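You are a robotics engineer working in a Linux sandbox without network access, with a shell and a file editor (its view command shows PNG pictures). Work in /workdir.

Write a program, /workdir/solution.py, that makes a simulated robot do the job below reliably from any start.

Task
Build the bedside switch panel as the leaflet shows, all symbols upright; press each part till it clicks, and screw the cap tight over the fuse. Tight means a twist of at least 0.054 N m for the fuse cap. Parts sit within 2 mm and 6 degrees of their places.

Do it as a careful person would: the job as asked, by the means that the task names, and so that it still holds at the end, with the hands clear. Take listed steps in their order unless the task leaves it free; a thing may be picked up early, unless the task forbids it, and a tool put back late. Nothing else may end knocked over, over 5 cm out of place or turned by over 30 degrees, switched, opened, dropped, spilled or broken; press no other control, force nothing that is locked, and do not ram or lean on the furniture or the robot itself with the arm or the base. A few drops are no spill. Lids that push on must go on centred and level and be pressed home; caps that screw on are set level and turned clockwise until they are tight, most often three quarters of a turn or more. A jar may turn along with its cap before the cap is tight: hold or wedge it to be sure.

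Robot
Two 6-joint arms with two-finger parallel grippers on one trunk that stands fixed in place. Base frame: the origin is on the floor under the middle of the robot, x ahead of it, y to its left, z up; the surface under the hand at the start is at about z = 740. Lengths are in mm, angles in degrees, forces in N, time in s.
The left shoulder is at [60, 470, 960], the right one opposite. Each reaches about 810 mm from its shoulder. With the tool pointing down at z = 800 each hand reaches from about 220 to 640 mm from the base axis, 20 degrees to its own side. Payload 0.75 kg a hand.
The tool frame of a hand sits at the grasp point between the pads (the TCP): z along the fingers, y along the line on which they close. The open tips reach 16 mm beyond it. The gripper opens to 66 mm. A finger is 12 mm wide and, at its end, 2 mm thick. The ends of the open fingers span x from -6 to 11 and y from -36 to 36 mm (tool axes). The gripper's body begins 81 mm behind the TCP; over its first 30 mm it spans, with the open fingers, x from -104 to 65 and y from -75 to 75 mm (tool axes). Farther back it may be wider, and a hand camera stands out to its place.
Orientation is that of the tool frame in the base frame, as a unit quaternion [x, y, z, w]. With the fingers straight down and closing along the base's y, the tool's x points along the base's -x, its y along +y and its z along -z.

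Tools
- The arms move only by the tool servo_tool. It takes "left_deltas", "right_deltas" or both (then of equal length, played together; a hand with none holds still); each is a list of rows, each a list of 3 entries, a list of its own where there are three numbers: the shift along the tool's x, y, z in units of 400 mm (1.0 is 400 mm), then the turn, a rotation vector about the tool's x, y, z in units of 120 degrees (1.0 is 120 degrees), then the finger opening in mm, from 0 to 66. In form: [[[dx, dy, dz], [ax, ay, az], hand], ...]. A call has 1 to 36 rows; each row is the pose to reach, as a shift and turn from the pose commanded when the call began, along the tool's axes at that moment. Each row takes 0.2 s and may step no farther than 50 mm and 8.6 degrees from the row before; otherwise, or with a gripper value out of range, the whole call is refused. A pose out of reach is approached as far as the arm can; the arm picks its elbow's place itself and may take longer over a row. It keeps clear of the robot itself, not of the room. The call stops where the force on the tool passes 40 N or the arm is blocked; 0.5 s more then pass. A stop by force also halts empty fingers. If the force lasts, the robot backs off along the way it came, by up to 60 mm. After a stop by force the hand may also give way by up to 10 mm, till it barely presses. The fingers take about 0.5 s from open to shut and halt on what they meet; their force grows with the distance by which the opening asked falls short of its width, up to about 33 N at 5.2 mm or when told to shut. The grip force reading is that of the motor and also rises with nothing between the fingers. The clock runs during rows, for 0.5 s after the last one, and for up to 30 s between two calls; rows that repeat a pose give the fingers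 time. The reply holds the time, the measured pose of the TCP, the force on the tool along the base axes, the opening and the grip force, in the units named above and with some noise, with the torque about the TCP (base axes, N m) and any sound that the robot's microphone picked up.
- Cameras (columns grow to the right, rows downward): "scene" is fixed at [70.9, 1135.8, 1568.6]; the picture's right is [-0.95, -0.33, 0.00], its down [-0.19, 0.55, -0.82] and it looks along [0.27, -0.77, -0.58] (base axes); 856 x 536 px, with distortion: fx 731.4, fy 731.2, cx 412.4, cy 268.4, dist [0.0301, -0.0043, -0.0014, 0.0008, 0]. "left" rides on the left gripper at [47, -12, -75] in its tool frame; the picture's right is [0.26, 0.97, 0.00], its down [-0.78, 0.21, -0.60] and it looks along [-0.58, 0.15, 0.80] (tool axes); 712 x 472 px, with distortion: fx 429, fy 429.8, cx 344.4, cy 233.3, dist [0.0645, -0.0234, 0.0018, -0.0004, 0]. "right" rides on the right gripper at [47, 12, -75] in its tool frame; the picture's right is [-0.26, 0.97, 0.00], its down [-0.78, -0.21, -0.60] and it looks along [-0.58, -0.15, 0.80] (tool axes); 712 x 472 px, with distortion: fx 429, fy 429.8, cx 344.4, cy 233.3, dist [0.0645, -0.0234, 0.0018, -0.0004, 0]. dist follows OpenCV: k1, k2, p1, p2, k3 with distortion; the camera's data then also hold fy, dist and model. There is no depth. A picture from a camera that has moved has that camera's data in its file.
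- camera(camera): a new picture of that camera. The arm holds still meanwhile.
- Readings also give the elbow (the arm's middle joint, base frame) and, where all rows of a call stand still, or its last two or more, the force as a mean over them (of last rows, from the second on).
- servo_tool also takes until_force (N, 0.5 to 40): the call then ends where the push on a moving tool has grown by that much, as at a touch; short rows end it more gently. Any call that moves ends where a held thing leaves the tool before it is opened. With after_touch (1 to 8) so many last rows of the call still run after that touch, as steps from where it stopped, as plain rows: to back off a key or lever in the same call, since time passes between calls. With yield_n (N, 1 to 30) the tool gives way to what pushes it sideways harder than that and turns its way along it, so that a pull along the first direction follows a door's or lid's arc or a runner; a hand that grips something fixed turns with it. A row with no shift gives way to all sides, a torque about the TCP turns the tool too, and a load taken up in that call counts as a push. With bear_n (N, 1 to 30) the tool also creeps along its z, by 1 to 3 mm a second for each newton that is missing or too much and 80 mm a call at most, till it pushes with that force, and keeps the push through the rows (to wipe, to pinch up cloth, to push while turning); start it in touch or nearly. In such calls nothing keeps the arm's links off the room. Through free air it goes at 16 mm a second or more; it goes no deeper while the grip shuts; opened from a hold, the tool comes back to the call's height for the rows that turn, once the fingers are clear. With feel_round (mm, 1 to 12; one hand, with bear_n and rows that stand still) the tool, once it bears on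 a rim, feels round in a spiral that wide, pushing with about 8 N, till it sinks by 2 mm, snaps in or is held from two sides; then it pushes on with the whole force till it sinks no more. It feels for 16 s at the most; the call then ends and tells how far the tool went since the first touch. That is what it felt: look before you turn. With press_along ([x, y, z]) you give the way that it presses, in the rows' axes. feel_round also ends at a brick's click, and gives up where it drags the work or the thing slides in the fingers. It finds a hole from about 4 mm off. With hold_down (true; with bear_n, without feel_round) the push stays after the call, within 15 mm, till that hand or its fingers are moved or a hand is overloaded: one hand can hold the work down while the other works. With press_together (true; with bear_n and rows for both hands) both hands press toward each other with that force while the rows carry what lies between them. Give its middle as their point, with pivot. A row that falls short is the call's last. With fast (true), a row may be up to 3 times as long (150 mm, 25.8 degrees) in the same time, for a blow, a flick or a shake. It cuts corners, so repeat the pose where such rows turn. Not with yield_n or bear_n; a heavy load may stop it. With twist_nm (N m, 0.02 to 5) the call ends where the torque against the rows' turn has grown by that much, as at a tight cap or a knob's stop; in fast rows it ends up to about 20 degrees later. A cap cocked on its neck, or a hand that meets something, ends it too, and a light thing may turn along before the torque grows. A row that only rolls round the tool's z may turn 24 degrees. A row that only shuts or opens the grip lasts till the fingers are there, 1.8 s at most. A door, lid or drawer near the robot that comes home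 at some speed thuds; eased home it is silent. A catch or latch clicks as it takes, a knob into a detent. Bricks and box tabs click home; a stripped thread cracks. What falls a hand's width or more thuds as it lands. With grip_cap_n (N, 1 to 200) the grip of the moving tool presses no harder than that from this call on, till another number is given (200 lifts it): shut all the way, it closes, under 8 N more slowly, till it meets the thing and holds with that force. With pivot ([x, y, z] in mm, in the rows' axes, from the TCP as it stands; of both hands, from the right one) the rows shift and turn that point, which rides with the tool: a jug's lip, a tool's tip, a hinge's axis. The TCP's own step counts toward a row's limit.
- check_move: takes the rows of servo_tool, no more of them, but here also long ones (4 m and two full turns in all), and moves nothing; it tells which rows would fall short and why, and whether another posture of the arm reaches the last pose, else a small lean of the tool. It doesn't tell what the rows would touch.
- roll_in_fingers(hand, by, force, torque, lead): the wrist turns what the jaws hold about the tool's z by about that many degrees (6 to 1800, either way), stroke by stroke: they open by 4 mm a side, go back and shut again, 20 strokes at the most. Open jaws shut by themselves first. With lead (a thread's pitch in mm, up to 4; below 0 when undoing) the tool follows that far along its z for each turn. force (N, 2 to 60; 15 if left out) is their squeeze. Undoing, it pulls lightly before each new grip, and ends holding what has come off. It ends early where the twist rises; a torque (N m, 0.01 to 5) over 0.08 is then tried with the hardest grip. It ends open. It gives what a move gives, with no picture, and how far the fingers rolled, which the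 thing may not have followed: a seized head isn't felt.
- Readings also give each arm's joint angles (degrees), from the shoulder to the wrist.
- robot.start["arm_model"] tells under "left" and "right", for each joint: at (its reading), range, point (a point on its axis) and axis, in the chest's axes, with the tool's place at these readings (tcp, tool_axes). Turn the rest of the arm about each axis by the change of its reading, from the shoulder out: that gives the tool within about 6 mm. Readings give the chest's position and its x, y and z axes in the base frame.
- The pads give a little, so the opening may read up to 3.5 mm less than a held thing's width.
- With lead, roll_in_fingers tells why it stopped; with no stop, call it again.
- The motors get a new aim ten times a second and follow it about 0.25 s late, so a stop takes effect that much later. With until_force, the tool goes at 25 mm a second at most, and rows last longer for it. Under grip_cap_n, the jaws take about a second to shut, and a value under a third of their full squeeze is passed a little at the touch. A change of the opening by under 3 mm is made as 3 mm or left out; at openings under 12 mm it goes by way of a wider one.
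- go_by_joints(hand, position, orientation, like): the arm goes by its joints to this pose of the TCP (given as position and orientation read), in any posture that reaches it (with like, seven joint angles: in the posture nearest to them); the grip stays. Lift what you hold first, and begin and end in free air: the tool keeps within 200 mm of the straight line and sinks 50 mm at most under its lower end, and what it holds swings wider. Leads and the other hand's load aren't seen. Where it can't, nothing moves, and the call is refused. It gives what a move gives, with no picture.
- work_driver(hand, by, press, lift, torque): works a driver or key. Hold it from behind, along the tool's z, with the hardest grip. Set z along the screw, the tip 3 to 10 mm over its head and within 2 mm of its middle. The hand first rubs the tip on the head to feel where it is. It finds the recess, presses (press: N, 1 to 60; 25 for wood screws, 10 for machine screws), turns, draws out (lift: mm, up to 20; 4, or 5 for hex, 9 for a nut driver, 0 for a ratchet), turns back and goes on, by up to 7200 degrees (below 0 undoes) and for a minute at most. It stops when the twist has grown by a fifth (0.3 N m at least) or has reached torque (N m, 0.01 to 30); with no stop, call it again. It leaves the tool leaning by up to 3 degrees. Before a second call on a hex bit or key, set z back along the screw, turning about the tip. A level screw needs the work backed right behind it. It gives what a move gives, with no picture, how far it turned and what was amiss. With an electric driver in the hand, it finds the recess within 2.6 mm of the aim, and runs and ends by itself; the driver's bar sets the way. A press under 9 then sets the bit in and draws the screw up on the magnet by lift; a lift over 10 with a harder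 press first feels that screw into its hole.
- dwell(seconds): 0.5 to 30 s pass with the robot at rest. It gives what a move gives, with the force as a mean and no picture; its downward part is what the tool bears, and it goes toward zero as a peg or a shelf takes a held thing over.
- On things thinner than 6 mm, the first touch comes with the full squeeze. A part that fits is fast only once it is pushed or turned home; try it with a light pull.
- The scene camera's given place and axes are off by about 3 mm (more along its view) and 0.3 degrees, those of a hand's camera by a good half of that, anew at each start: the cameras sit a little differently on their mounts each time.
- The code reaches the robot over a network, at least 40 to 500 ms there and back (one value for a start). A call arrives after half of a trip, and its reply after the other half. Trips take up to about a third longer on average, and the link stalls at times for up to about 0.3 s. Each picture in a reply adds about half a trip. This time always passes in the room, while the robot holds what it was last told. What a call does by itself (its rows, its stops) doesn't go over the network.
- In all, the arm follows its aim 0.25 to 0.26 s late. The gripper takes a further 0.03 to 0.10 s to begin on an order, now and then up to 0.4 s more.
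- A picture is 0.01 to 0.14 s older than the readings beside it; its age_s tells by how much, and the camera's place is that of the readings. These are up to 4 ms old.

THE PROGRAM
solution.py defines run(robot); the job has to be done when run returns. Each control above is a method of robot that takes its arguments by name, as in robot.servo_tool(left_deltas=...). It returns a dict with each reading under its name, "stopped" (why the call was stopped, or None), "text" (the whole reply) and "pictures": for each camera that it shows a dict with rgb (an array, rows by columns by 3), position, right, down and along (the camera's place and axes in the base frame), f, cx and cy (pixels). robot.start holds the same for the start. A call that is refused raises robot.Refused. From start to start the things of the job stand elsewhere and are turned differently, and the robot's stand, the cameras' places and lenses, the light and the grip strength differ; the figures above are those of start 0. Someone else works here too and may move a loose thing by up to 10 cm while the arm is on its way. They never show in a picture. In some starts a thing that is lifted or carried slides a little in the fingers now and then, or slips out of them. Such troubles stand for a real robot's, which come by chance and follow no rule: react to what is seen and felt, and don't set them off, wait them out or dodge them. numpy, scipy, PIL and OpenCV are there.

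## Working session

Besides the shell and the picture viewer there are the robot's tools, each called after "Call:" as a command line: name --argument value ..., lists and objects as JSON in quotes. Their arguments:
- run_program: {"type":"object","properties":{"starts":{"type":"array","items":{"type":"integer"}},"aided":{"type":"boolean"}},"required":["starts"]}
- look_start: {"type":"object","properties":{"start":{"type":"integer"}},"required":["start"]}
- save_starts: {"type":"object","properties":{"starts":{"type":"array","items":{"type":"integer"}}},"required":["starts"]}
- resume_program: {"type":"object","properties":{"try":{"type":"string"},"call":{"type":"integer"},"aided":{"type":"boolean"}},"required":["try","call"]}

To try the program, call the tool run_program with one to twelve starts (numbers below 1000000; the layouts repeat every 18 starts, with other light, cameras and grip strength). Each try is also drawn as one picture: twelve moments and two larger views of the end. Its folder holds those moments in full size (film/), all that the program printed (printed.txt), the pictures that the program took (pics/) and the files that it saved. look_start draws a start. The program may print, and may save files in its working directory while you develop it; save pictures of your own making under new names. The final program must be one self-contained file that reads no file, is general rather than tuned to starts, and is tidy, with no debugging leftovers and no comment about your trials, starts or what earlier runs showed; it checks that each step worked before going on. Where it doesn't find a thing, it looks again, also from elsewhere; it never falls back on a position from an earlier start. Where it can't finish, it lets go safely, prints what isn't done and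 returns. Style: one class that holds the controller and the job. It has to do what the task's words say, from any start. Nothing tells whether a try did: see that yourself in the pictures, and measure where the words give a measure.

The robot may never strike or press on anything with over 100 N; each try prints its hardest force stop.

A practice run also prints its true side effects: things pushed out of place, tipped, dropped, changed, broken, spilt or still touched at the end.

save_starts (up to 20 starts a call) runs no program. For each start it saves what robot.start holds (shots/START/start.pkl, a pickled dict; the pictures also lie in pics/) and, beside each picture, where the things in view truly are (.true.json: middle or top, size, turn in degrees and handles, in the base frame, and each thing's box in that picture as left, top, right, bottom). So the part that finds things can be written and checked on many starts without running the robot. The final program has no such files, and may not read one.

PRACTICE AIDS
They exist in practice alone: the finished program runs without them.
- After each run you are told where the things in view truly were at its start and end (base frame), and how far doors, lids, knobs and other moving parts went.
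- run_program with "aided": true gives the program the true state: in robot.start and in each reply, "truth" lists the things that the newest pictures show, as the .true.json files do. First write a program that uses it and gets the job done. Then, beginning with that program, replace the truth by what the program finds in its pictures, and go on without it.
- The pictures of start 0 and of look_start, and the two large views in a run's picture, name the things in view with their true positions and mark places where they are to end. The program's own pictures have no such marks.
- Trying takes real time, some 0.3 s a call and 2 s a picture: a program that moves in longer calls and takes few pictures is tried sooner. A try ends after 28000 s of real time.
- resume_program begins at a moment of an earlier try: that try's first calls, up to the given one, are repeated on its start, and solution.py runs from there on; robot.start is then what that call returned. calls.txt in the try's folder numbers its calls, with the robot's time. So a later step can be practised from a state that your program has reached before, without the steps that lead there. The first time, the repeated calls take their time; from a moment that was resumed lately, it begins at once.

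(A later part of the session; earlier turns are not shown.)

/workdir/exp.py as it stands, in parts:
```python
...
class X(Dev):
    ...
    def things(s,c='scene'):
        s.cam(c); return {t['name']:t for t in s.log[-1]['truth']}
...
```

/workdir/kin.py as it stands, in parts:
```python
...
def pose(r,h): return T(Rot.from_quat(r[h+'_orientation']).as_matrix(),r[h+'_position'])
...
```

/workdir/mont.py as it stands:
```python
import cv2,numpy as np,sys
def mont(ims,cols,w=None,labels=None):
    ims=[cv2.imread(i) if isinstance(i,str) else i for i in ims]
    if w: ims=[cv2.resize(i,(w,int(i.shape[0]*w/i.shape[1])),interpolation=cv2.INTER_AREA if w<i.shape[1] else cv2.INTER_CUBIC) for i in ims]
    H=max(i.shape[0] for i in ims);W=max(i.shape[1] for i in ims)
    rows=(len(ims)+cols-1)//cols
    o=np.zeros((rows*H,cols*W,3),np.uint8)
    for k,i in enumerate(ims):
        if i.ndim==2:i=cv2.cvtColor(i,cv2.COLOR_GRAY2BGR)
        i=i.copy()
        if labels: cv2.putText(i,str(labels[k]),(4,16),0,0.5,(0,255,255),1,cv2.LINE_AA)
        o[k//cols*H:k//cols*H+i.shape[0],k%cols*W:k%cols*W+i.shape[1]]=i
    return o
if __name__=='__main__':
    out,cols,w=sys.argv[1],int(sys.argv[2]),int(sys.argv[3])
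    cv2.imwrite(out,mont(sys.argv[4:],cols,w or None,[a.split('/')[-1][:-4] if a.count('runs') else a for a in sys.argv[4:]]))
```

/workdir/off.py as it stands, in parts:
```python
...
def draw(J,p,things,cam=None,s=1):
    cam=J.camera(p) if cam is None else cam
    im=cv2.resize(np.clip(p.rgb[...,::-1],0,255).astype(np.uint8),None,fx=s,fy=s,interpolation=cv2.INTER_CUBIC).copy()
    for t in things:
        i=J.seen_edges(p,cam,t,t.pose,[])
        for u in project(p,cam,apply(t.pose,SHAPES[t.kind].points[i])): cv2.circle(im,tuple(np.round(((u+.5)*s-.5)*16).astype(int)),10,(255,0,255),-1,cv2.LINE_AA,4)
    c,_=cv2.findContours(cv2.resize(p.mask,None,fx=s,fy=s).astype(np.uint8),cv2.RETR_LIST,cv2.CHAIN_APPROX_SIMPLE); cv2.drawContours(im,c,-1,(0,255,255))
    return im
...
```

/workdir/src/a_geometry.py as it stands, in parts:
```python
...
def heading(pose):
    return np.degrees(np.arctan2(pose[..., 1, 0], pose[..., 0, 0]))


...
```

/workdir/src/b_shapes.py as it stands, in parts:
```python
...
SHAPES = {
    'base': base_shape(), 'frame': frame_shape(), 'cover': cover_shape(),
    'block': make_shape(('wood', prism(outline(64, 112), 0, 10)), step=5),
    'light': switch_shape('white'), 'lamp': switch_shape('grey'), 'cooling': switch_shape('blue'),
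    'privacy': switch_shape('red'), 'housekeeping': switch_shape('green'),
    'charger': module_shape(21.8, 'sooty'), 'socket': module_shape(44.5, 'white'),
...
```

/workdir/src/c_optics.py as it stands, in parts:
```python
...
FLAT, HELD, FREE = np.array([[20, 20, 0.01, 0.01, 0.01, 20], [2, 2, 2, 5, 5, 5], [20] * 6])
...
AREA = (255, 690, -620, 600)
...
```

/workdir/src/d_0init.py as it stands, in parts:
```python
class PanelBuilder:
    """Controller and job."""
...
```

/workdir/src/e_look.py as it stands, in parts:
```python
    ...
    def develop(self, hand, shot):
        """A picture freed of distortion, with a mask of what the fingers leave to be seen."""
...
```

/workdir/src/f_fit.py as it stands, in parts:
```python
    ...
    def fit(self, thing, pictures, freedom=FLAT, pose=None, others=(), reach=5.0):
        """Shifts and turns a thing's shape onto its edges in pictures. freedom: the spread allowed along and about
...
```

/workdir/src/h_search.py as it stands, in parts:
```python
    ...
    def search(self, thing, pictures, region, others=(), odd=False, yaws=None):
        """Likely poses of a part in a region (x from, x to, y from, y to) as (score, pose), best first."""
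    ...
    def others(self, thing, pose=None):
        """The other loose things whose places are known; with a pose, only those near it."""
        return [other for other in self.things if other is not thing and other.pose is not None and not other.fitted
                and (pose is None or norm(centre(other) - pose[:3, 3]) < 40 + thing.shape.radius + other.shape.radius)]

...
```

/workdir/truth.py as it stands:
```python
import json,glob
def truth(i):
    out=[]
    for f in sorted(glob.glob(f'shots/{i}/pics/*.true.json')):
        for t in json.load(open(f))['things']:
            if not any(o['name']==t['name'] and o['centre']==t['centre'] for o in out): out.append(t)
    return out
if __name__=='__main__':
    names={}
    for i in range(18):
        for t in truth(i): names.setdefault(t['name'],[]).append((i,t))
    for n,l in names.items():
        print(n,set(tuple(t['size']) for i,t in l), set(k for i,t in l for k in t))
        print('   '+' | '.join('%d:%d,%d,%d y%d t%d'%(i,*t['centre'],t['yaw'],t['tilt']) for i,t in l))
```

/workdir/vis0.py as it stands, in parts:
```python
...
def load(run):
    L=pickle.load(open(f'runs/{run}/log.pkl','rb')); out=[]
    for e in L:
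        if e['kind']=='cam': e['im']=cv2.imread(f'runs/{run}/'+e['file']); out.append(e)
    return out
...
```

```bash
cd /workdir && cat src/i_map.py src/j_plan.py src/k_handle.py
```

```text
    # ------------------------------------------------------------ free room and reach

    def carve(self, pictures):
        """Lowers the bound on the height of unknown things wherever a picture sees past it to the table."""
        known = self.others(None)
        for picture in pictures:
            mat = np.maximum(picture.likes('mat') > 0.3, cv2.dilate(self.covered(picture, known), np.ones((9, 9))))
            mat = cv2.morphologyEx(np.float32(mat), cv2.MORPH_CLOSE, np.ones((5, 5))) * picture.mask
            table = cv2.morphologyEx(np.maximum(mat, picture.likes('white') > 0.2), cv2.MORPH_CLOSE, np.ones((15, 15)))
            self.mat |= self.flatten(picture, mat, MAP_X, MAP_Y, 0) > 0.5
            for height in range(0, 80, 8):
                free = self.flatten(picture, mat, MAP_X, MAP_Y, height) > 0.5
                free |= (self.flatten(picture, table * picture.mask, MAP_X, MAP_Y, height) > 0.5) & (MAP_Y > 250)
                self.clutter[free] = np.minimum(self.clutter[free], height)
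        self.clutter[MAP_X < 260] = 0

    def terrain(self, without=None):
        """Maps of how high things stand: as they are, and spread by a finger's and by a hand's margin."""
        leaflet = np.float32(np.clip(2.5 * (MAP_X - 750), 0, 300))[:, None]
        heights = np.maximum(np.maximum(self.clutter, leaflet), stamp(self.others(without)))
        return Record(heights=heights, near=spread(heights, 5), wide=spread(heights, 20))

    def room(self, hand, poses):
        """By how many degrees the joints stay within their range at these poses; below zero where they can't."""
        q = self.angles(hand, poses)
        room = np.nan_to_num(np.minimum(q - JOINT_RANGE[0], JOINT_RANGE[1] - q).min(-1), nan=-99)
        ends = apply(poses, np.array([[0, 0, 0], [0, 0, -WRIST], [-104, 0, -96]])) - shoulder(hand)
        return np.where((norm(ends[..., :2], axis=-1) > [205, 185, 130]).all(-1), room, -99)

    def effort(self, hand, poses, openings=None, terrain=None, margin=0.0):
        """How awkward each tool pose is for an arm: inf if it is out of reach or, given a terrain, blocked."""
        lean = np.degrees(np.arccos(np.clip(-poses[..., 2, 2], -1, 1)))
        cost = np.where(lean < 50, (lean / 70) ** 2, np.inf)
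        if terrain:
            for opening in np.unique(openings):
                some = np.isfinite(cost) & (openings == opening)
                body = lowest(poses[some], BODY_POINTS, terrain.wide) - margin
                tight, near = (lowest(poses[some], finger_points(opening), heights) - margin
                               for heights in (terrain.heights, terrain.near))
                cost[some] += np.where((body > 6) & (tight > 1), np.exp(-body.clip(0) / 12) + 0.6 * (near < 1), np.inf)
        some = np.isfinite(cost)
        room = np.minimum(self.room(hand, poses[some]), self.room(hand, shift(z=50) @ poses[some]) + 3)
        cost[some] += np.where(room > 2, 1.5 * np.exp(-room.clip(0) / 9), np.inf)
        return cost

    # ------------------------------------------------------------ planning

    def seats(self, thing, panel):
        """The poses in which a part sits right on the panel."""
        spins = {'cover': (0, 180)}.get(thing.kind, range(0, 360, 15) if thing.kind in ROUND else (0,))
        return panel[..., None, :, :] @ thing.seat @ turn('z', np.array(spins))

    def fitting_efforts(self, thing, ways, panel):
        """The effort of fitting a part, for each hand and grip."""
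        poses = self.seats(thing, panel)[..., None, :, :] @ ways.poses[ways.fits]
        efforts = np.full((2, *panel.shape[:-2], len(ways.fits)), np.inf)
        efforts[..., ways.fits] = [2 * self.effort(hand, poses).min(-2) for hand in SIDE]
        return efforts

    def grip_efforts(self, thing, ways, poses, terrain):
        """The effort of taking or leaving a thing at each pose, for each hand and grip."""
        tools = poses[:, None] @ ways.poses
        level = abs(tools[..., 2, 1]) < 0.2
        openings = np.broadcast_to(np.minimum(ways.widths + 15, 66), level.shape)
        efforts = np.full((2, *level.shape), np.inf)
        efforts[:, level] = [1 + self.effort(hand, tools[level], openings[level], terrain) for hand in SIDE]
        return efforts + norm(ways.poses[:, :2, 3], axis=-1) / 60 * (thing.kind in PLATES)

    def places(self, thing, terrain):
        """Poses in which a thing can be put down on the mat, and what speaks against each."""
        blocked = (terrain.heights > 0) | ~self.mat | (self.lane(self.berth) if self.berth is not None else False)
        gaps = ndimage.distance_transform_edt(~blocked) * 2.5
        spots = np.array(list(product(np.arange(280, 660, 15), np.arange(-590, 600, 15), [TABLE])))
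        spots = spots[gaps[cells(spots)] > np.ptp(thing.shape.corners, axis=0)[:2].min() / 2 + 12]
        goal = (self.panel.pose if self.berth is None else self.berth)[:3, 3]
        detour = (norm(spots - centre(thing), axis=1) + 0.5 * norm(spots - goal, axis=1)) / 600
        detour += 0.6 * np.exp(-(gaps[cells(spots)] - thing.shape.radius).clip(0) / 15)
        chosen = []
        for index in np.argsort(detour):
            if len(chosen) < 50 and all(norm(spots[index] - spots[k]) > 14 + len(chosen) for k in chosen):
                chosen.append(index)
        tilts = [0] + {'knob': [-90, 90], 'cap': [-90, 90]}.get(thing.kind, [-86, 86] * (thing.kind in MODULES))
        turns = np.array([turn('z', yaw) @ resting(thing.shape, turn('y', tilt))
                          for yaw in range(0, 360, 20) for tilt in tilts])
        poses = (shift(*spots[chosen].T)[:, None] @ turns).reshape(-1, 4, 4)
        free = gaps[cells(apply(poses, foot_points(thing.shape)))].min(-1) > 10
        rolls = (abs(poses[:, 2, 2]) < 0.5) * (1.0 if thing.kind in ROUND else 0.1)
        return poses[free], (np.repeat(detour[chosen], len(turns)) + rolls)[free]

    def plan(self, thing, aside=False):
        """The next grip on a part, and where to put it down with it (None: it can be fitted with that grip)."""
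        ways, terrain = grips(thing.kind), self.terrain(thing)
        if thing.kind in ROUND:
            thing.pose = thing.pose @ turn('z', np.degrees(np.arctan2(thing.pose[2, 1], thing.pose[2, 0])))
        taking = self.grip_efforts(thing, ways, thing.pose[None], terrain)[:, 0]
        holding = self.fitting_efforts(thing, ways, self.panel.pose if self.berth is None else self.berth)
        total, spot = taking + holding, None
        if aside or total.min() > 3.2:
            poses, drawback = self.places(thing, terrain)
            efforts = self.grip_efforts(thing, ways, poses, terrain)
            for _ in range(3):
                onward = efforts + (drawback + (efforts + holding[:, None]).min((0, 2)).clip(max=30))[:, None]
                holding = np.minimum(holding, onward.min(1, initial=np.inf))
            if len(poses) and (aside or (taking + onward.min(1)).min() < total.min()):
                total, spot = taking + onward.min(1), poses[onward.argmin(1)]
        if not np.isfinite(total.min()) or aside and spot is None:
            raise Setback('there is no way to take it')
        side, way = np.unravel_index(total.argmin(), total.shape)
        return Record(hand=list(SIDE)[side], grip=ways.poses[way], width=ways.widths[way],
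                      spot=None if spot is None else spot[side, way])

    def lane(self, berth):
        """Map of what the base passes over on its way to a berth."""
        way = line(self.panel.pose, berth, 15, 5)
        return spread(stamp([Record(shape=self.panel.shape, pose=pose) for pose in way]), 12) > 0

    def choose_berth(self):
        """A place for the base at which both arms reach all seats, with little in the way."""
        turned = wrap(-90 - heading(self.panel.pose)) * np.array([0, 0.5, 1])
        berths = np.array([shift(x, y, TABLE) @ turn('z', heading(self.panel.pose) + angle)
                           for x, y, angle in product(range(350, 460, 15), range(-60, 140, 15), turned)])
        cost = apart(self.panel.pose, berths)[0] / 150 + apart(self.panel.pose, berths)[1] / 40
        for thing in self.parts:
            ways = grips(thing.kind)
            ways.fits &= thing.kind not in ROUND or abs(ways.poses[:, 1, 1] - 1) < 1e-6
            efforts = self.fitting_efforts(thing, ways, berths).min(-1)
            right = int(thing.kind == 'fuse' or thing.pose is not None and thing.pose[1, 3] < 0)
            cost += np.minimum(efforts[right], efforts[1 - right] + (30 if thing.kind in ('fuse', *PLATES) else 2.5))
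        fixed = (self.clutter > 8) | ~self.mat | (stamp([t for t in self.others(None) if t.kind in FLOORS]) > 0)
        small = [thing for thing in self.others(None) if thing.kind in MODULES + ('knob', 'cap')]
        shares = np.linspace(0.2, 1, 5)
        for index in np.nonzero(np.isfinite(cost))[0]:
            way = np.array([between(self.panel.pose, berths[index], share) for share in shares])
            rim = apply(way, self.panel.shape.points[self.panel.shape.points[:, 2] < 1] * [1.08, 1.1, 1])
            cost[index] += 0.7 * fixed[cells(rim)].sum()
            places = apply(inv(way), np.array([centre(thing) for thing in small]))
            cost[index] += 0.7 * (abs(places[..., :2]) < (140, 118)).all(-1).any(0).sum()
        return berths[cost.argmin()]

    # ------------------------------------------------------------ handling

    def observe(self, thing, pictures):
        """Updates a thing's pose from pictures taken near it. False if it isn't there."""
        fit = self.fit(thing, pictures, others=self.others(thing, thing.pose), reach=7)
        if (thing.checked or thing.shape.radius > 50) and fit.share > 0.6 and fit.count > 20:
            thing.pose = fit.pose
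        elif thing.kind == 'fuse' and not thing.fallen:
            return False
        elif not self.find(thing, pictures, square(centre(thing), 25), thing.fallen):
            return False
        self.clutter[spread(stamp([thing]), 12) > 0] = 0
        thing.checked = True
        if thing.kind in MARKS:
            self.read_face(thing, pictures[-1])
        return True

    def nearer_hand(self, point):
        return min(SIDE, key=lambda hand: norm(point - shoulder(hand)))

    def inspect(self, thing, hand=None, turns=((-35, -10), (35, -20))):
        """Looks at a thing from near by."""
        pictures = self.views(hand or self.nearer_hand(centre(thing)), centre(thing), 150 + thing.shape.radius, turns)
        return bool(pictures) and self.observe(thing, pictures)

    def relocate(self, thing):
        """Looks for a thing round where it last was, then all over the table."""
        last, thing.pose, thing.checked = thing.pose, None, False
        if last is not None:
            point = np.r_[last[:2, 3], TABLE + 15]
            pictures = self.views(self.nearer_hand(point), point, 300, ((-45, -15), (0, -25), (45, -15)))
            if self.find(thing, pictures, square(point, 150), thing.fallen) and self.inspect(thing):
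                return
        for skew in (25, -25):
            pictures = self.survey('left', skew) + self.survey('right', skew)
            if self.find(thing, pictures, AREA, thing.fallen) and self.inspect(thing):
                return
        thing.pose = None
        raise Setback('it is nowhere to be seen')

    def peer(self, thing, hand, tool):
        """Takes the hand to where it sees what it is about to grip."""
        target = tool[:3, 3] + 12 * tool[:3, 2]
        poses = np.array([shift(*target) @ shift(*-tool[:3, 3]) @ tool @ shift(x=back, z=-away)
                          for away in (72, 90, 110, 135) for back in (12, -5)])
        fine = np.isfinite(self.effort(hand, poses, 66, self.terrain(), 8))
        self.travel(hand, poses[fine.argmax()] if fine.any() else shift(z=55) @ tool, 66)
        return self.snap(hand)

    def take(self, thing, choose):
        """Grips a thing as a plan has it, after a last look. Gives the plan."""
        plan = choose()
        for _ in range(4):
            hand, tool = plan.hand, thing.pose @ plan.grip
            if not self.observe(thing, [self.peer(thing, hand, tool)]):
                self.relocate(thing)
                plan = choose()
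                continue
            if thing.pose is None:
                self.relocate(thing)
            plan = choose()
            if plan.spot is None and thing.kind in MODULES and not thing.known:
                self.inspect(thing, hand, [(self.random.uniform(-80, 80), self.random.choice([-25, 0, 15]))])
                continue
            distance, angle = apart(tool, thing.pose @ plan.grip)
            if plan.hand == hand and distance < 25 and angle < 32:
                break
        else:
            raise Setback('it could not be made out')
        arm, tool = self.arms[hand], thing.pose @ plan.grip
        self.settle(hand, shift(z=14) @ tool @ shift(z=-14), 1.2, 2, opening=min(plan.width + 15, 66))
        if self.settle(hand, tool, 1.0, 3, step=6) and abs(self.fingers(hand, 0) - plan.width + 1) < 3.5:
            arm.held, arm.hold, arm.grip = thing, arm.width, inv(thing.pose) @ self.tool(hand)
            arm.grip = arm.grip @ shift(y=(inv(arm.grip) @ plan.grip)[1, 3])
            return plan
        self.release(hand, plan.width + 15)
        thing.checked = False
        raise Setback('the fingers missed it')

    def release(self, hand, opening=None, lift=45):
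        """Opens the fingers and lifts the hand."""
        arm = self.arms[hand]
        arm.held = None
        self.fingers(hand, min(66, arm.width + 12 if opening is None else opening))
        self.slide(hand, shift(z=lift) @ self.tool(hand), step=15)

    def check_hold(self, hand):
        """Looks how the held part sits in the fingers. Gives the picture."""
        arm, picture = self.arms[hand], self.snap(hand)
        thing, tool = arm.held, self.tool(hand)
        thing.pose = tool @ inv(arm.grip)
        fit = self.fit(thing, [picture], HELD, reach=7)
        if fit.share < 0.6:
            slips = [shift(x=x, z=z + 12) @ turn('y', angle) @ shift(z=-12)
                     for x, z, angle in product((-4, 0, 4), (0, 4), (-24, -12, 0, 12, 24))]
            fit = max([fit] + [self.fit(thing, [picture], HELD, tool @ slip @ inv(arm.grip)) for slip in slips],
                      key=lambda fit: fit.share)
        if fit.share > 0.45 and fit.count > 20:
            thing.pose, arm.grip = fit.pose, inv(fit.pose) @ tool
        return picture

    def put(self, hand, pose):
        """Sets the held part down at a pose on the table."""
        arm = self.arms[hand]
        thing = arm.held
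        self.travel(hand, shift(z=22) @ pose @ arm.grip)
        self.check_hold(hand)
        tool = pose @ arm.grip
        tool[2, 3] += max(0, 0.5 - lowest(tool, finger_points(arm.width), stamp([])))
        self.settle(hand, shift(z=6) @ tool, 1.5, 2, step=10)
        self.slide(hand, tool, step=3)
        thing.pose = shift(*(self.tool(hand) - tool)[:2, 3]) @ pose
        self.release(hand)

    def set_aside(self, thing):
        plan = self.take(thing, lambda: self.plan(thing, aside=True))
        self.put(plan.hand, plan.spot)

    def plan_drag(self):
        """The grip on a wall of the base with which one hand can pull it to its berth."""
        ways, terrain = grips('base'), self.terrain(self.panel)
        way = np.array([between(self.panel.pose, self.berth, share) for share in (0, 0.5, 1)])
        efforts = self.grip_efforts(self.panel, ways, way, terrain).sum(1)
        side, index = np.unravel_index(efforts.argmin(), efforts.shape)
        if not np.isfinite(efforts.min()):
            raise Setback('no hand reaches the base')
        return Record(hand=list(SIDE)[side], grip=ways.poses[index], width=4, spot=self.berth)

    def bring_base(self):
        """Clears the way, and pulls the base to where both hands can work on it."""
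        if self.berth is None:
            self.berth = self.choose_berth()
        while blocking := [thing for thing in self.others(self.panel) if thing.kind in MODULES + ('knob', 'cap')
                           and self.lane(self.berth)[stamp([thing]) > 0].any()]:
            self.set_aside(max(blocking, key=lambda thing: abs(centre(thing)[1])))
        hand = self.take(self.panel, self.plan_drag).hand
        self.slide(hand, self.berth @ self.arms[hand].grip, step=8)
        self.panel.pose = self.berth
        self.release(hand)
        if not self.inspect(self.panel, hand):
            self.relocate(self.panel)
        distance, angle = apart(self.panel.pose, self.berth)
        if distance > 14 or angle > 7:
            raise Setback('it is not at its place yet')
        self.berth, self.moored = None, True
```

```bash
cd /workdir && cat src/l_job.py mk.py devwrap.py off.py; python3 truth.py | head -60
```

```text
    # ------------------------------------------------------------ fitting the parts

    def aim_at_seat(self, hand, seat, height):
        """Holds the part this high over its seat, by a picture of both. Gives the tool's pose for the seat."""
        arm = self.arms[hand]
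        self.travel(hand, shift(z=height) @ self.panel.pose @ seat @ arm.grip)
        picture = self.check_hold(hand)
        fit = self.fit(self.panel, [picture], FLAT * [0.2, 0.2, 1, 1, 1, 0.1], others=[arm.held], reach=7)
        if fit.share > 0.5:
            self.panel.pose = fit.pose
        elif fit.count > 100:
            raise Setback('the panel has moved')
        return self.panel.pose @ seat @ arm.grip

    def press(self, hand, tool, forces):
        """Presses down toward a pose, harder and harder, till something clicks. True if it did."""
        self.heard.clear()
        for force in forces:
            if not self.slide(hand, tool, push=force) or self.heard:
                break
        clicked = bool(self.heard)
        self.slide(hand, self.tool(hand), push=0.1)
        return clicked

    def short_of(self, hand, tool):
        """How far the fingertips are above where they would be with the tool at this pose."""
        return ((self.tool(hand) - tool) @ [0, 0, TIP, 1])[2]

    def press_on(self, hand, point):
        """Presses on a point of the panel with the fingers shut. True if something clicked."""
        bearings, leans = (grid.ravel() for grid in np.meshgrid(np.arange(0, 360, 15), (-15, 0, 15, 25)))
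        poses = tool_at(apply(self.panel.pose, np.array(point))[0], bearings, leans) @ shift(x=-2.5)
        cost = self.effort(hand, poses) + abs(self.angles(hand, poses) - self.arms[hand].q).sum(-1) / 300
        tool = poses[np.nanargmin(cost)]
        self.travel(hand, shift(z=22) @ tool)
        self.fingers(hand, 0)
        self.settle(hand, shift(z=8) @ tool, 1.2, 2, step=7)
        self.slide(hand, tool, step=3)
        clicked = self.press(hand, tool, (10, 18, 25, 31, 36))
        self.slide(hand, shift(z=35) @ tool, step=15)
        return clicked

    def insert(self, thing, hand):
        """Fits the held part."""
        arm = self.arms[hand]
        seats = self.seats(thing, np.eye(4))
        poses = self.panel.pose @ seats @ arm.grip
        seat = seats[np.nanargmin(self.effort(hand, poses) + abs(self.angles(hand, poses) - arm.q).sum(-1) / 1000)]
        hover, entry = {'frame': (22, 9), 'cover': (30, 20), 'fuse': (30, 21), 'cap': (24, 15),
                        'knob': (24, 14)}.get(thing.kind, (44, 36))
        tool = self.aim_at_seat(hand, seat, hover)
        self.settle(hand, shift(z=entry) @ tool, 0.7, 5, step=8)
        self.slide(hand, shift(z=2) @ tool, step=3)
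        clicked = self.press(hand, tool, (6, 14, 21, 27, 33))
        self.release(hand, arm.width + 10)
        thing.pose = self.panel.pose @ seat
        if not clicked:
            self.press_on(hand, apply(seat, np.array([0, 0, thing.shape.corners[:, 2].max()]))[0])
        self.join(thing, seat)

    def join(self, thing, seat):
        """From now on the part is one with the panel."""
        thing.fitted = True
        added = [(colour, apply(seat, solid)) for colour, solid in thing.shape.solids]
        self.panel.shape = make_shape(*self.panel.shape.solids, *added, step=4)

    def install(self, thing):
        """Takes a part from where it lies to its seat, changing the grip on the table as often as need be."""
        if thing.pose is None:
            self.relocate(thing)
        for other in self.others(thing) if thing.kind in PLATES else []:
            if other.shape.radius < 50 and inside(centre(other), thing, 5):
                self.set_aside(other)
        for _ in range(5):
            plan = self.take(thing, lambda: self.plan(thing))
            if plan.spot is None:
                return self.insert(thing, plan.hand)
            self.put(plan.hand, plan.spot)
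        raise Setback('no grip leads to its seat')

    # ------------------------------------------------------------ the job

    def prepare(self):
        """Surveys the table, calibrates both arms on the big parts and finds the small ones."""
        big = [self.panel, self.part('frame'), self.part('cover')]
        pictures = self.survey('right') + self.survey('left')
        for thing in big:
            found = self.search(thing, pictures, (380, 700, -560, 560))
            if not found:
                raise Setback(f'the {thing.kind} is not to be seen')
            thing.pose = found[0][1]
        self.calibrate_by(pictures, big, rough=True)
        for hand, plate in (('left', big[1]), ('right', big[2])):
            pictures += self.views(hand, centre(plate), 235, ((-75, -10), (-25, 15), (25, -30), (75, -10)))
            pictures += self.views(hand, centre(self.panel), 270, ((0, -10),))
        for _ in range(2):
            good, count = self.calibrate_by(pictures, big, rough=False)
        if len(good) < 0.75 * count or min(sum(s.picture.hand == hand for s in good) for hand in SIDE) < 6:
            raise Setback('the pictures do not agree')
        for kind in ('block', 'privacy', 'cooling', 'housekeeping', 'holder', *WIDE, 'light', 'lamp', 'charger', 'knob', 'cap'):
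            for thing in self.things:
                if thing.kind == kind:
                    self.find(thing, pictures, AREA)
        self.carve(pictures)
        self.surveyed = True

    def attempt(self, what, step, *arguments, tries=5):
        """Does a step, starting it again after a setback. False if it never worked."""
        for _ in range(tries):
            try:
                step(*arguments)
                return True
            except Setback as setback:
                print(f'{what}: {setback}')
                self.recover()
        return False

    def recover(self):
        """Empties the hands."""
        for hand, arm in self.arms.items():
            if arm.held:
                self.release(hand)

    def run(self):
        ready = self.surveyed or self.attempt('survey', self.prepare, tries=3)
        ready = ready and (self.moored or self.attempt('base', self.bring_base))
        for thing in self.parts:
            ready = ready and (thing.fitted or self.attempt(thing.kind, self.install, thing))
        for hand in SIDE:
            self.park(hand)
        left = [thing.kind for thing in self.parts if not thing.fitted]
        print('Not fitted: ' + ', '.join(left) if left else 'The panel is built.')


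def run(robot):
    PanelBuilder(robot).run()
"mk.py final | mk.py dev [stop=..] [resume=..] [script=file] [max=n]"
import sys,glob
src=''.join(open(f).read() for f in sorted(glob.glob('/workdir/src/*.py')))
if sys.argv[1]=='dev':
    o=dict(a.split('=') for a in sys.argv[2:])
    src+='\n'+open('/workdir/devwrap.py').read()+'\nSTOP_AT=%r; RESUME=%r; MAX_SETBACKS=%s; SCRIPT=None\n'%(o.get('stop'),o.get('resume'),o.get('max',6))+(open(o['script']).read() if 'script' in o else '')
compile(src,'solution.py','exec'); open('/workdir/solution.py','w').write(src); print(len(src.split('\n')),'lines')
"development wrapper: logging, truth comparison, checkpoints"
import sys,os,pickle,time,copy,traceback
sys.path.insert(0,'/workdir')
np.set_printoptions(suppress=True,linewidth=220,formatter={'float':'{:.1f}'.format})
NAME={'switch panel base':'base','grid frame':'frame','cover plate':'cover','fuse block':'block','light switch':'light','lamp switch':'lamp','cooling switch':'cooling','privacy switch':'privacy','housekeeping switch':'housekeeping','charger module':'charger','socket module':'socket','fuse holder':'holder','fan regulator':'regulator','regulator knob':'knob','fuse cap':'cap','fuse':'fuse'}
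class Stop(Exception): pass
class Spy:
    def __init__(s,robot): s.r=robot; s.start=robot.start; s.n=0; s.truth=None; s.wait=0; s.Refused=robot.Refused
    def __getattr__(s,name):
        def call(**k):
            s.n+=1; t=time.time(); r=getattr(s.r,name)(**k); s.wait+=time.time()-t
            if name=='camera': s.truth=r.get('truth'); s.shot=r['pictures'][k['camera']]
            if r.get('stopped'): LOG('   STOPPED',r['stopped'][:150])
            for l in r['text'].split('\n'):
                if l.startswith('heard') or 'out of reach' in l: LOG('   ',l[:100])
            return r
        return call
FLOG=open('log.txt','w')
def LOG(*a): print('#%d'%SPY.n,*a,file=FLOG,flush=True)
def tp(p): return '%s y%.1f t%.1f'%(p[:3,3]-[0,0,740],heading(p) if abs(p[2,2])>.5 else np.degrees(np.arctan2(-p[1,2],-p[0,2])),np.degrees(np.arccos(np.clip(p[2,2],-1,1)))) if p is not None else None
def small(t): return Record(**{k:v for k,v in vars(t).items() if k!='shape'})
class Dev(PanelBuilder):
    def save(s,tag):
        pickle.dump({k:v for k,v in vars(s).items() if k not in('robot',)},open('ck_%d.pkl'%SPY.n,'wb')); LOG('==== checkpoint',tag,'real %.0f wait %.0f sim %.0f'%(time.time()-T0,SPY.wait,s.reply['time_s']))
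    def snap(s,hand):
        p=super().snap(hand); p.n=SPY.n; sh=SPY.shot
        os.makedirs('d',exist_ok=True); cv2.imwrite('d/%04d.png'%SPY.n,sh['rgb'][...,::-1])
        pickle.dump(dict(hand=hand,shot={k:v for k,v in sh.items() if k!='rgb'},arms=copy.deepcopy({h:Record(**{k:(v if k!='held' else v and s.things.index(v)) for k,v in vars(a).items()}) for h,a in s.arms.items()}),things=[small(t) for t in s.things],truth=SPY.truth),open('d/%04d.pkl'%SPY.n,'wb'))
        return p
    def tr(s,t):
        if not SPY.truth or t.pose is None: return ''
        l=[x for x in SPY.truth if x['name'] in NAME]
        if not l: return ''
        x=min(l,key=lambda x:norm(x['centre']-centre(t))+10*(NAME[x['name']]!=t.kind)); return '| true %s d=%s y%d t%d z%s'%(NAME[x['name']],centre(t)-x['centre'],x['yaw'],x['tilt'],x['foot_top_z'][0])
    def fit(s,*a,**k):
        s.lastfit=f=super().fit(*a,**k); return f
    def calibrate_by(s,pictures,things,rough):
        r=super().calibrate_by(pictures,things,rough); LOG('calibrate',len(r[0]),'of',r[1],[tp(t.pose) for t in things]); return r
    def find(s,t,pictures,region,odd=False):
        r=super().find(t,pictures,region,odd); LOG('  find',t.kind,r,tp(t.pose)); return r
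    def observe(s,t,pictures):
        b=t.pose; r=super().observe(t,pictures); LOG('  observe',t.kind,r,'%.2f/%d'%(s.lastfit.share,s.lastfit.count),tp(t.pose),'known' if t.known else '','moved %.1f %.1f'%apart(b,t.pose) if t.pose is not None else '',s.tr(t)); return r
    def plan(s,t,aside=False):
        t0=time.time(); p=super().plan(t,aside); LOG('  plan',t.kind,p.hand,'lean %.0f'%np.degrees(np.arccos(np.clip(-(t.pose@p.grip)[2,2],-1,1))),'q',s.angles(p.hand,t.pose@p.grip).round(),'->',tp(p.spot),'%.1fs'%(time.time()-t0)); return p
    def choose_berth(s):
        b=super().choose_berth(); LOG('berth',tp(b)); return b
    def check_hold(s,hand):
        a=s.arms[hand]; g=a.grip; p=super().check_hold(hand); LOG('  hold',a.held.kind,'w',a.width,'%.2f/%d'%(s.lastfit.share,s.lastfit.count),to_vector(inv(g)@a.grip),s.tr(a.held)); return p
    def aim_at_seat(s,hand,seat,height):
        b=s.panel.pose; r=super().aim_at_seat(hand,seat,height); LOG('  aim','%.2f/%d'%(s.lastfit.share,s.lastfit.count),'panel moved',to_vector(inv(b)@s.panel.pose),s.tr(s.panel)); return r
    def slide(s,hand,pose,*a,**k):
        r=super().slide(hand,pose,*a,**k); arm=s.arms[hand]
        if k.get('push') or k.get('step',25)<=6: LOG('    slide push',k.get('push',0),'miss',((s.tool(hand)-pose)@[0,0,TIP,1])[:3],'F',arm.force,'w',arm.width)
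        return r
    def attempt(s,what,step,*a,**k):
        s.save(what)
        if what==STOP_AT: raise Stop()
        return super().attempt(what,step,*a,**k)
    def recover(s):
        LOG('!! SETBACK',traceback.format_exc().split('\n')[-2]); s.setbacks=getattr(s,'setbacks',0)+1
        if s.setbacks>MAX_SETBACKS: raise Stop()
        super().recover()
def run(robot):
    global SPY,T0
    SPY=Spy(robot); T0=time.time()
    if RESUME:
        J=Dev.__new__(Dev); vars(J).update(pickle.load(open('/workdir/runs/'+RESUME,'rb'))); J.robot=SPY; SPY.n=int(RESUME.split('_')[-1][:-4])
    else: J=Dev(SPY)
    try:
        if SCRIPT: SCRIPT(J)
        else: J.run()
    except Stop: print('stopped')
    except Exception: LOG(traceback.format_exc()); print(traceback.format_exc()[-600:])
    finally: J.save('end')
"offline helpers"
import sys,pickle,time,glob,json
import numpy as np
W='/workdir/'
def build(extra=''):
    fs=sorted(glob.glob(W+'src/*.py')); out=''
    for f in fs:
        t=open(f).read()
        if t.startswith('    #') and 'class PanelBuilder' not in out: out+='\nclass PanelBuilder:\n'
        out+=t
    return out
exec(compile(build(),'built','exec'))
open(W+'v/built.py','w').write(build())
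np.set_printoptions(suppress=True,linewidth=200,precision=2)
from mont import mont
NAME={'switch panel base':'base','grid frame':'frame','cover plate':'cover','fuse block':'block','light switch':'light','lamp switch':'lamp','cooling switch':'cooling','privacy switch':'privacy','housekeeping switch':'housekeeping','charger module':'charger','socket module':'socket','fuse holder':'holder','fan regulator':'regulator','regulator knob':'knob','fuse cap':'cap','fuse':'fuse'}
def pose_of(t):
    k=NAME[t['name']]; c=SHAPES[k].corners
    R=turn('z',t['yaw'])@turn('y',-t['tilt'])
    return shift(*t['centre'])@R@shift(z=-t['size'][2]/2) if t['tilt']>10 else shift(*t['centre'][:2],t['foot_top_z'][0])@R
def true_things(i):
    import truth as T
    ts=T.truth(i%18)
    for f in glob.glob(W+'runs/011_start%d/log.pkl'%(i%18)):
        for e in pickle.load(open(f,'rb')):
            for t in e['truth']:
                if not any(o['name']==t['name'] and norm(np.subtract(o['centre'],t['centre']))<15 for o in ts): ts.append(t)
    return [Record(kind=NAME[t['name']],pose=pose_of(t),t=t) for t in ts if t['name'] in NAME]
def draw(J,p,things,cam=None,s=1):
    cam=J.camera(p) if cam is None else cam
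    im=cv2.resize(np.clip(p.rgb[...,::-1],0,255).astype(np.uint8),None,fx=s,fy=s,interpolation=cv2.INTER_CUBIC).copy()
    for t in things:
        i=J.seen_edges(p,cam,t,t.pose,[])
        for u in project(p,cam,apply(t.pose,SHAPES[t.kind].points[i])): cv2.circle(im,tuple(np.round(((u+.5)*s-.5)*16).astype(int)),10,(255,0,255),-1,cv2.LINE_AA,4)
    c,_=cv2.findContours(cv2.resize(p.mask,None,fx=s,fy=s).astype(np.uint8),cv2.RETR_LIST,cv2.CHAIN_APPROX_SIMPLE); cv2.drawContours(im,c,-1,(0,255,255))
    return im
def survey(i,run='011'):
    start=pickle.load(open(W+f'shots/{i}/start.pkl','rb')); J=PanelBuilder(Record(start=start)); ps=[]
    for e in pickle.load(open(W+f'runs/{run}_start{i}/log.pkl','rb')):
        J.note(e['r']); ps.append(J.develop(e['h'],dict(e['pic'],rgb=cv2.imread(W+f'runs/{run}_start{i}/'+e['file'])[...,::-1])))
    return J,ps,start
COL={'mat':(60,110,60),'dark':(90,40,90),'black':(40,40,40),'slate':(200,140,110),'grey':(170,170,170),'steel':(200,200,120),'white':(255,255,255),'gold':(0,140,200),'wood':(130,180,230),'brown':(30,60,130),'red':(0,0,255),'yellow':(0,255,255),'green':(0,255,0),'blue':(255,0,0)}
def classes(p):
    L=np.array([likeness(p.tone,c) for c in COL]); k=L.argmax(0); m=L.max(0)[...,None]
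    return np.uint8((np.array(list(COL.values()))[k]*m+(1-m)*[255,0,255])*p.mask[...,None])
switch panel base {(216.0, 172.0, 52.0)} {'name', 'centre', 'box', 'size', 'yaw', 'foot_top_z', 'tilt'}
   0:566,102,766 y-100 t0 | 1:579,184,766 y-92 t0 | 2:586,-38,766 y-93 t0 | 3:598,-30,766 y-92 t0 | 4:552,-8,766 y-83 t0 | 5:579,10,766 y-82 t0 | 6:547,-44,766 y-86 t0 | 7:600,-77,766 y-88 t0 | 8:586,119,766 y-14 t0 | 9:601,118,766 y-84 t0 | 10:526,156,766 y-92 t0 | 11:491,46,766 y-179 t0 | 12:572,-90,766 y-93 t0 | 13:589,83,766 y-92 t0 | 14:610,-205,766 y-97 t0 | 15:570,150,766 y-87 t0 | 16:517,56,766 y-84 t0 | 17:519,149,766 y-95 t0
fuse {(5.0, 5.0, 25.0)} {'name', 'centre', 'size', 'yaw', 'foot_top_z', 'tilt'}
   0:440,-208,756 y-90 t0 | 1:436,-114,756 y-91 t0 | 2:405,-319,756 y-83 t0 | 4:360,-325,756 y-91 t0 | 5:432,-276,756 y-94 t0 | 6:370,-336,756 y-104 t0 | 7:418,-411,756 y-72 t0 | 8:410,-194,756 y-95 t0 | 9:432,-238,756 y-92 t0 | 10:352,-134,756 y-86 t0 | 11:390,-258,756 y-90 t0 | 12:424,-394,756 y-97 t0 | 13:494,-227,756 y-95 t0 | 14:449,-564,756 y-115 t0 | 15:409,-204,756 y-93 t0 | 16:390,-258,756 y-90 t0 | 17:380,-177,756 y-99 t0
grid frame {(198.0, 148.0, 11.0)} {'name', 'centre', 'box', 'size', 'yaw', 'foot_top_z', 'tilt'}
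   0:620,347,745 y82 t0 | 1:552,446,745 y72 t0 | 2:580,207,745 y-110 t0 | 3:639,262,745 y-177 t0 | 4:516,228,745 y92 t0 | 5:581,264,745 y-91 t0 | 6:535,213,745 y-132 t0 | 7:566,184,745 y130 t0 | 8:572,361,745 y-166 t0 | 9:613,367,745 y84 t0 | 10:496,383,745 y-88 t0 | 11:593,298,745 y-88 t0 | 12:564,144,745 y-90 t0 | 13:599,414,745 y89 t0 | 14:583,40,745 y-83 t0 | 15:547,384,745 y-166 t0 | 16:527,326,745 y-98 t0 | 17:601,420,745 y-98 t0
light switch {(22.0, 45.0, 35.0)} {'name', 'centre', 'box', 'size', 'yaw', 'foot_top_z', 'tilt'}
   0:448,296,751 y116 t86 | 0:478,-90,751 y-23 t86 | 1:340,308,751 y-19 t86 | 1:341,145,751 y3 t86 | 2:317,277,751 y125 t86 | 2:349,-431,751 y-140 t86 | 3:346,385,751 y-80 t86 | 3:319,-226,751 y-57 t86 | 4:453,381,751 y-86 t86 | 4:375,-160,751 y180 t86 | 5:410,292,751 y20 t86 | 5:372,-187,751 y142 t86 | 6:383,-14,751 y136 t86 | 6:382,-421,751 y-79 t86 | 7:317,103,751 y95 t86 | 7:348,-322,751 y-111 t86 | 8:393,232,751 y-26 t86 | 8:320,13,751 y-166 t86 | 9:436,296,751 y26 t86 | 9:347,8,751 y-107 t86 | 10:380,134,751 y153 t86 | 10:370,-22,757 y-76 t0 | 11:363,410,751 y-63 t86 | 11:292,-164,751 y110 t86 | 12:447,264,751 y-68 t86 | 12:438,-103,751 y-28 t86 | 13:514,246,751 y154 t86 | 13:387,-46,751 y105 t86 | 14:337,29,751 y136 t86 | 14:407,-370,751 y140 t86 | 15:421,200,751 y23 t86 | 15:360,-311,751 y129 t86 | 16:284,313,751 y-33 t86 | 16:384,-186,751 y-147 t86 | 17:283,357,751 y-59 t86 | 17:371,127,751 y-2 t86
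lamp switch {(22.0, 45.0, 35.0)} {'name', 'centre', 'box', 'size', 'yaw', 'foot_top_z', 'tilt'}
   0:363,426,751 y-50 t86 | 1:365,75,751 y-13 t86 | 2:381,259,751 y1 t86 | 3:464,-30,751 y165 t86 | 4:397,65,751 y23 t86 | 5:409,14,751 y99 t86 | 6:322,127,751 y27 t86 | 7:390,104,751 y98 t86 | 8:387,73,751 y-5 t86 | 9:474,376,751 y86 t86 | 10:332,425,751 y168 t86 | 11:349,181,751 y20 t86 | 12:313,-61,751 y132 t86 | 13:374,349,751 y41 t86 | 14:390,-219,751 y6 t86 | 15:367,301,751 y-128 t86 | 16:351,323,751 y-163 t86 | 17:337,192,751 y163 t86
cooling switch {(22.0, 45.0, 35.0)} {'name', 'centre', 'box', 'size', 'yaw', 'foot_top_z', 'tilt'}
   0:443,369,751 y-157 t86 | 1:420,178,751 y-90 t86 | 2:421,80,757 y-112 t0 | 3:343,53,751 y83 t86 | 4:385,354,751 y74 t86 | 5:411,-115,751 y-90 t86 | 6:314,328,751 y-120 t86 | 7:332,31,751 y0 t86 | 8:346,141,751 y-16 t86 | 9:464,-100,751 y-17 t86 | 10:351,211,751 y138 t86 | 11:351,-87,751 y-23 t86 | 12:423,-251,751 y-9 t86 | 13:444,433,751 y-94 t86 | 14:525,193,751 y-68 t86 | 15:354,-98,751 y169 t86 | 16:306,122,751 y-121 t86 | 17:295,107,751 y-9 t86
fan regulator {(45.0, 45.0, 42.0)} {'name', 'centre', 'box', 'size', 'yaw', 'foot_top_z', 'tilt'}
   0:380,-105,761 y-169 t0 | 1:414,-5,761 y136 t0 | 2:351,19,761 y155 t0 | 3:395,-163,761 y38 t0 | 4:286,-204,761 y-154 t0 | 5:334,92,761 y-166 t0 | 6:536,-239,761 y13 t0 | 7:329,-209,761 y126 t0 | 8:371,-306,761 y62 t0 | 9:445,32,761 y-90 t0 | 10:359,42,761 y173 t0 | 11:401,-158,761 y7 t0 | 12:621,-272,761 y66 t0 | 13:325,254,761 y151 t0 | 14:357,-296,761 y-12 t0 | 15:413,17,761 y-123 t0 | 16:353,-110,761 y-167 t0 | 17:343,24,761 y-126 t0
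socket module {(45.0, 45.0, 31.0)} {'name', 'centre', 'box', 'size', 'yaw', 'foot_top_z', 'tilt'}
   0:401,129,755 y-27 t0 | 1:388,539,755 y-173 t0 | 2:416,147,755 y-96 t0 | 3:337,135,755 y-174 t0 | 4:355,229,755 y-84 t0 | 5:433,80,755 y20 t0 | 6:342,215,755 y-120 t0 | 7:323,-36,755 y-92 t0 | 8:410,385,755 y114 t0 | 9:320,404,755 y-20 t0 | 10:507,531,755 y-2 t0 | 11:342,341,755 y-6 t0 | 12:428,163,755 y39 t0 | 13:409,182,755 y-167 t0 | 14:439,194,756 y-153 t0 | 15:345,223,755 y-10 t0 | 16:342,-11,755 y57 t0 | 17:437,311,755 y94 t0
charger module {(22.0, 45.0, 31.0)} {'name', 'centre', 'box', 'size', 'yaw', 'foot_top_z', 'tilt'}
   0:412,-307,751 y31 t86 | 1:377,-260,751 y-30 t86 | 2:433,-1,751 y174 t86 | 3:404,-8,751 y10 t86 | 4:392,-15,751 y68 t86 | 5:339,-20,751 y-113 t86 | 6:417,-191,751 y-22 t86 | 7:437,-164,751 y83 t86 | 8:329,-92,751 y135 t86 | 9:457,116,751 y-97 t86 | 10:339,-216,751 y-159 t86 | 11:421,217,751 y120 t86 | 12:512,-279,751 y-52 t86 | 13:352,-296,751 y170 t86 | 14:433,-5,751 y67 t86 | 15:425,-99,751 y128 t86 | 16:452,-349,751 y180 t86 | 17:314,-271,751 y119 t86
privacy switch {(22.0, 45.0, 35.0)} {'name', 'centre', 'box', 'size', 'yaw', 'foot_top_z', 'tilt'}
   0:437,455,751 y90 t86 | 1:401,409,751 y75 t86 | 2:354,-59,751 y57 t86 | 3:419,321,751 y176 t86 | 4:295,68,751 y107 t86 | 5:405,171,751 y118 t86 | 6:370,62,751 y102 t86 | 7:407,-24,751 y106 t86 | 8:358,463,751 y-149 t86 | 9:401,428,751 y49 t86 | 10:290,509,751 y48 t86 | 11:346,259,751 y-37 t86 | 12:357,252,751 y141 t86 | 13:595,254,751 y59 t86 | 14:445,70,751 y-123 t86 | 15:331,385,751 y-149 t86 | 16:353,387,751 y-101 t86 | 17:331,268,751 y177 t86
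housekeeping switch {(22.0, 45.0, 35.0)} {'name', 'centre', 'box', 'size', 'yaw', 'foot_top_z', 'tilt'}
   0:373,18,751 y93 t86 | 1:446,112,751 y-65 t86 | 2:368,-144,751 y37 t86 | 3:437,66,751 y-8 t86 | 4:367,-85,751 y25 t86 | 5:405,-50,751 y163 t86 | 6:298,7,751 y117 t86 | 7:421,-98,751 y121 t86 | 8:415,140,751 y-158 t86 | 9:422,210,751 y-96 t86 | 10:286,72,751 y96 t86 | 11:418,304,751 y-148 t86 | 12:377,-99,751 y-46 t86 | 13:436,67,751 y140 t86 | 14:308,-422,751 y41 t86 | 15:360,120,751 y26 t86 | 16:284,-85,751 y27 t86 | 17:459,443,751 y56 t86
fuse holder {(22.0, 45.0, 36.0)} {'name', 'centre', 'box', 'size', 'yaw', 'foot_top_z', 'tilt'}
   0:321,174,751 y-169 t86 | 1:321,400,751 y-36 t86 | 2:338,158,751 y-76 t86 | 3:351,226,751 y-65 t86 | 4:292,346,751 y-155 t86 | 5:312,278,751 y17 t86 | 6:343,-90,751 y153 t86 | 7:389,181,751 y-41 t86 | 8:420,-29,751 y-9 t86 | 9:375,-77,751 y171 t86 | 10:278,-53,751 y166 t86 | 11:300,75,751 y119 t86 | 12:370,14,751 y-176 t86 | 13:353,426,751 y-56 t86 | 14:340,132,751 y-75 t86 | 15:328,-32,751 y94 t86 | 16:335,219,751 y74 t86 | 17:367,369,751 y18 t86
fuse cap {(18.0, 18.0, 19.0)} {'name', 'centre', 'box', 'size', 'yaw', 'foot_top_z', 'tilt'}
   0:300,-131,749 y-77 t0 | 1:354,238,749 y88 t0 | 2:584,-492,749 y145 t0 | 3:326,-128,749 y143 t0 | 4:325,-377,748 y178 t88 | 5:437,-345,749 y-166 t0 | 6:331,-206,749 y50 t0 | 7:558,-222,748 y-115 t88 | 8:331,-186,759 y-119 t0 | 9:528,-35,749 y-179 t0 | 10:369,-71,749 y9 t0 | 11:340,7,749 y150 t0 | 12:361,-191,749 y-32 t0 | 13:521,-128,749 y-159 t0 | 14:621,-379,759 y-176 t0 | 15:542,-80,748 y-162 t88 | 16:331,-327,749 y97 t0 | 17:454,-125,749 y-177 t0
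cover plate {(206.0, 156.0, 10.0)} {'name', 'centre', 'box', 'size', 'yaw', 'foot_top_z', 'tilt'}
   0:613,-189,745 y89 t0 | 1:559,-66,745 y-92 t0 | 2:569,-288,745 y-80 t0 | 3:570,-273,745 y82 t0 | 4:536,-247,745 y92 t0 | 5:563,-294,745 y-100 t0 | 6:544,-383,745 y7 t0 | 7:606,-339,745 y-117 t0 | 8:586,-185,745 y-75 t0 | 9:609,-174,745 y-76 t0 | 10:515,-134,745 y-82 t0 | 11:548,-187,745 y80 t0 | 12:617,-424,745 y164 t0 | 13:640,-182,745 y-106 t0 | 14:614,-454,745 y-95 t0 | 15:587,-120,745 y-72 t0 | 16:514,-198,745 y-90 t0 | 17:579,-92,745 y-95 t0
regulator knob {(24.0, 24.0, 15.0)} {'name', 'centre', 'size', 'yaw', 'foot_top_z', 'tilt'}
   0:486,-315,747 y172 t0 | 1:307,80,747 y173 t0 | 2:435,-167,747 y130 t0 | 3:605,-220,752 y-159 t33 | 4:384,-229,747 y-178 t0 | 5:577,-280,757 y-72 t0 | 6:492,-348,751 y-22 t83 | 7:542,-332,757 y-112 t0 | 8:578,-194,757 y94 t0 | 9:370,-169,747 y106 t0 | 10:608,-135,751 y82 t86 | 11:298,-378,747 y118 t0 | 12:328,-310,747 y-109 t0 | 13:428,-122,747 y52 t0 | 14:471,-342,747 y63 t0 | 15:554,-6,747 y146 t0 | 16:524,-310,751 y3 t83 | 17:334,-155,757 y106 t0
fuse block {(64.0, 112.0, 10.0)} {'name', 'centre', 'size', 'yaw', 'foot_top_z', 'tilt'}
   3:386,-339,745 y-75 t0
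```

```bash
cd /workdir && cat >> off.py <<'E'

def loadck(path):
    J=PanelBuilder.__new__(PanelBuilder); vars(J).update(pickle.load(open(W+'runs/'+path,'rb'))); return J
def loadpic(run,n,J=None,own=True):
    """picture n of a run; with own, J's arms/things are set as at that time"""
    e=pickle.load(open(W+f'runs/{run}/d/{n:04d}.pkl','rb'))
    if J is None: J=PanelBuilder.__new__(PanelBuilder); own=True
    if own:
        J.things=[Record(shape=SHAPES[t.kind],**vars(t)) for t in e['things']]; J.panel,J.block,*J.parts=J.things
        J.arms=e['arms']
        for a in J.arms.values(): a.held=J.things[a.held] if isinstance(a.held,int) and not isinstance(a.held,bool) else None
    else: J.arms[e['hand']].width=e['arms'][e['hand']].width
    p=J.develop(e['hand'],dict(e['shot'],rgb=cv2.imread(W+f'runs/{run}/d/{n:04d}.png')[...,::-1])); p.n=n; p.truth=e['truth']
    return J,p
def picnums(run): return sorted(int(f[-8:-4]) for f in glob.glob(W+f'runs/{run}/d/*.png'))
E
sed -i 's/SHAPES\[t.kind\].points\[i\]/t.shape.points[i]/' off.py
cat > t.py <<'E'
from off import *
run='012_start10'
J=loadck(run+'/ck_59.pkl')
ps=[loadpic(run,n,J,False)[1] for n in picnums(run)]
print(picnums(run))
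t=J.parts[2]; print(t.kind,t.pose[:3,3], J.parts[1].pose[:3,3])
for s,p in J.search(t,ps,AREA,J.others(t))[:6]:
    f=J.fit(t,ps,FLAT,p,J.others(t,p)); print(round(s,2),p[:3,3],heading(p),p[2,2],f.share,f.count,f.pose[:3,3])
ims=[draw(J,p,[x for x in J.things if x.pose is not None]) for p in ps]
for i,im in enumerate(ims): cv2.imwrite('v/s%02d.png'%i,im)
E
python3 t.py; python3 mont.py v/m.png 3 620 v/s00.png v/s01.png v/s03.png v/s07.png v/s08.png v/s09.png
```

```text
[3, 5, 7, 9, 11, 13, 15, 17, 19, 22, 24, 26, 28, 30, 32, 34, 36, 38, 40, 42, 44, 46, 48, 51, 53, 55, 57, 59]
light [ 674.65 -506.85  740.  ] [363.08 146.01 749.45]
0.98 [ 664.83 -620.    740.  ] 180.0 1.0 0.28227696 251 [ 663.54 -618.1   740.  ]
0.93 [ 667.87 -507.68  740.  ] 0.0 1.0 0.43736354 545 [ 674.58 -506.86  740.  ]
0.93 [649.65  72.16 740.  ] 0.0 1.0 0.32182533 1491 [654.54  71.97 740.  ]
0.91 [655.72  17.51 740.  ] 10.0 1.0 0.38350615 1561 [662.14  17.41 740.  ]
0.82 [676.97 539.67 740.  ] -90.00000000000001 1.0 0.10527118 816 [680.46 539.58 740.  ]
0.81 [370.36 -18.92 740.  ] -69.99999999999999 1.0 0.82000136 729 [370.4  -18.73 740.  ]
```

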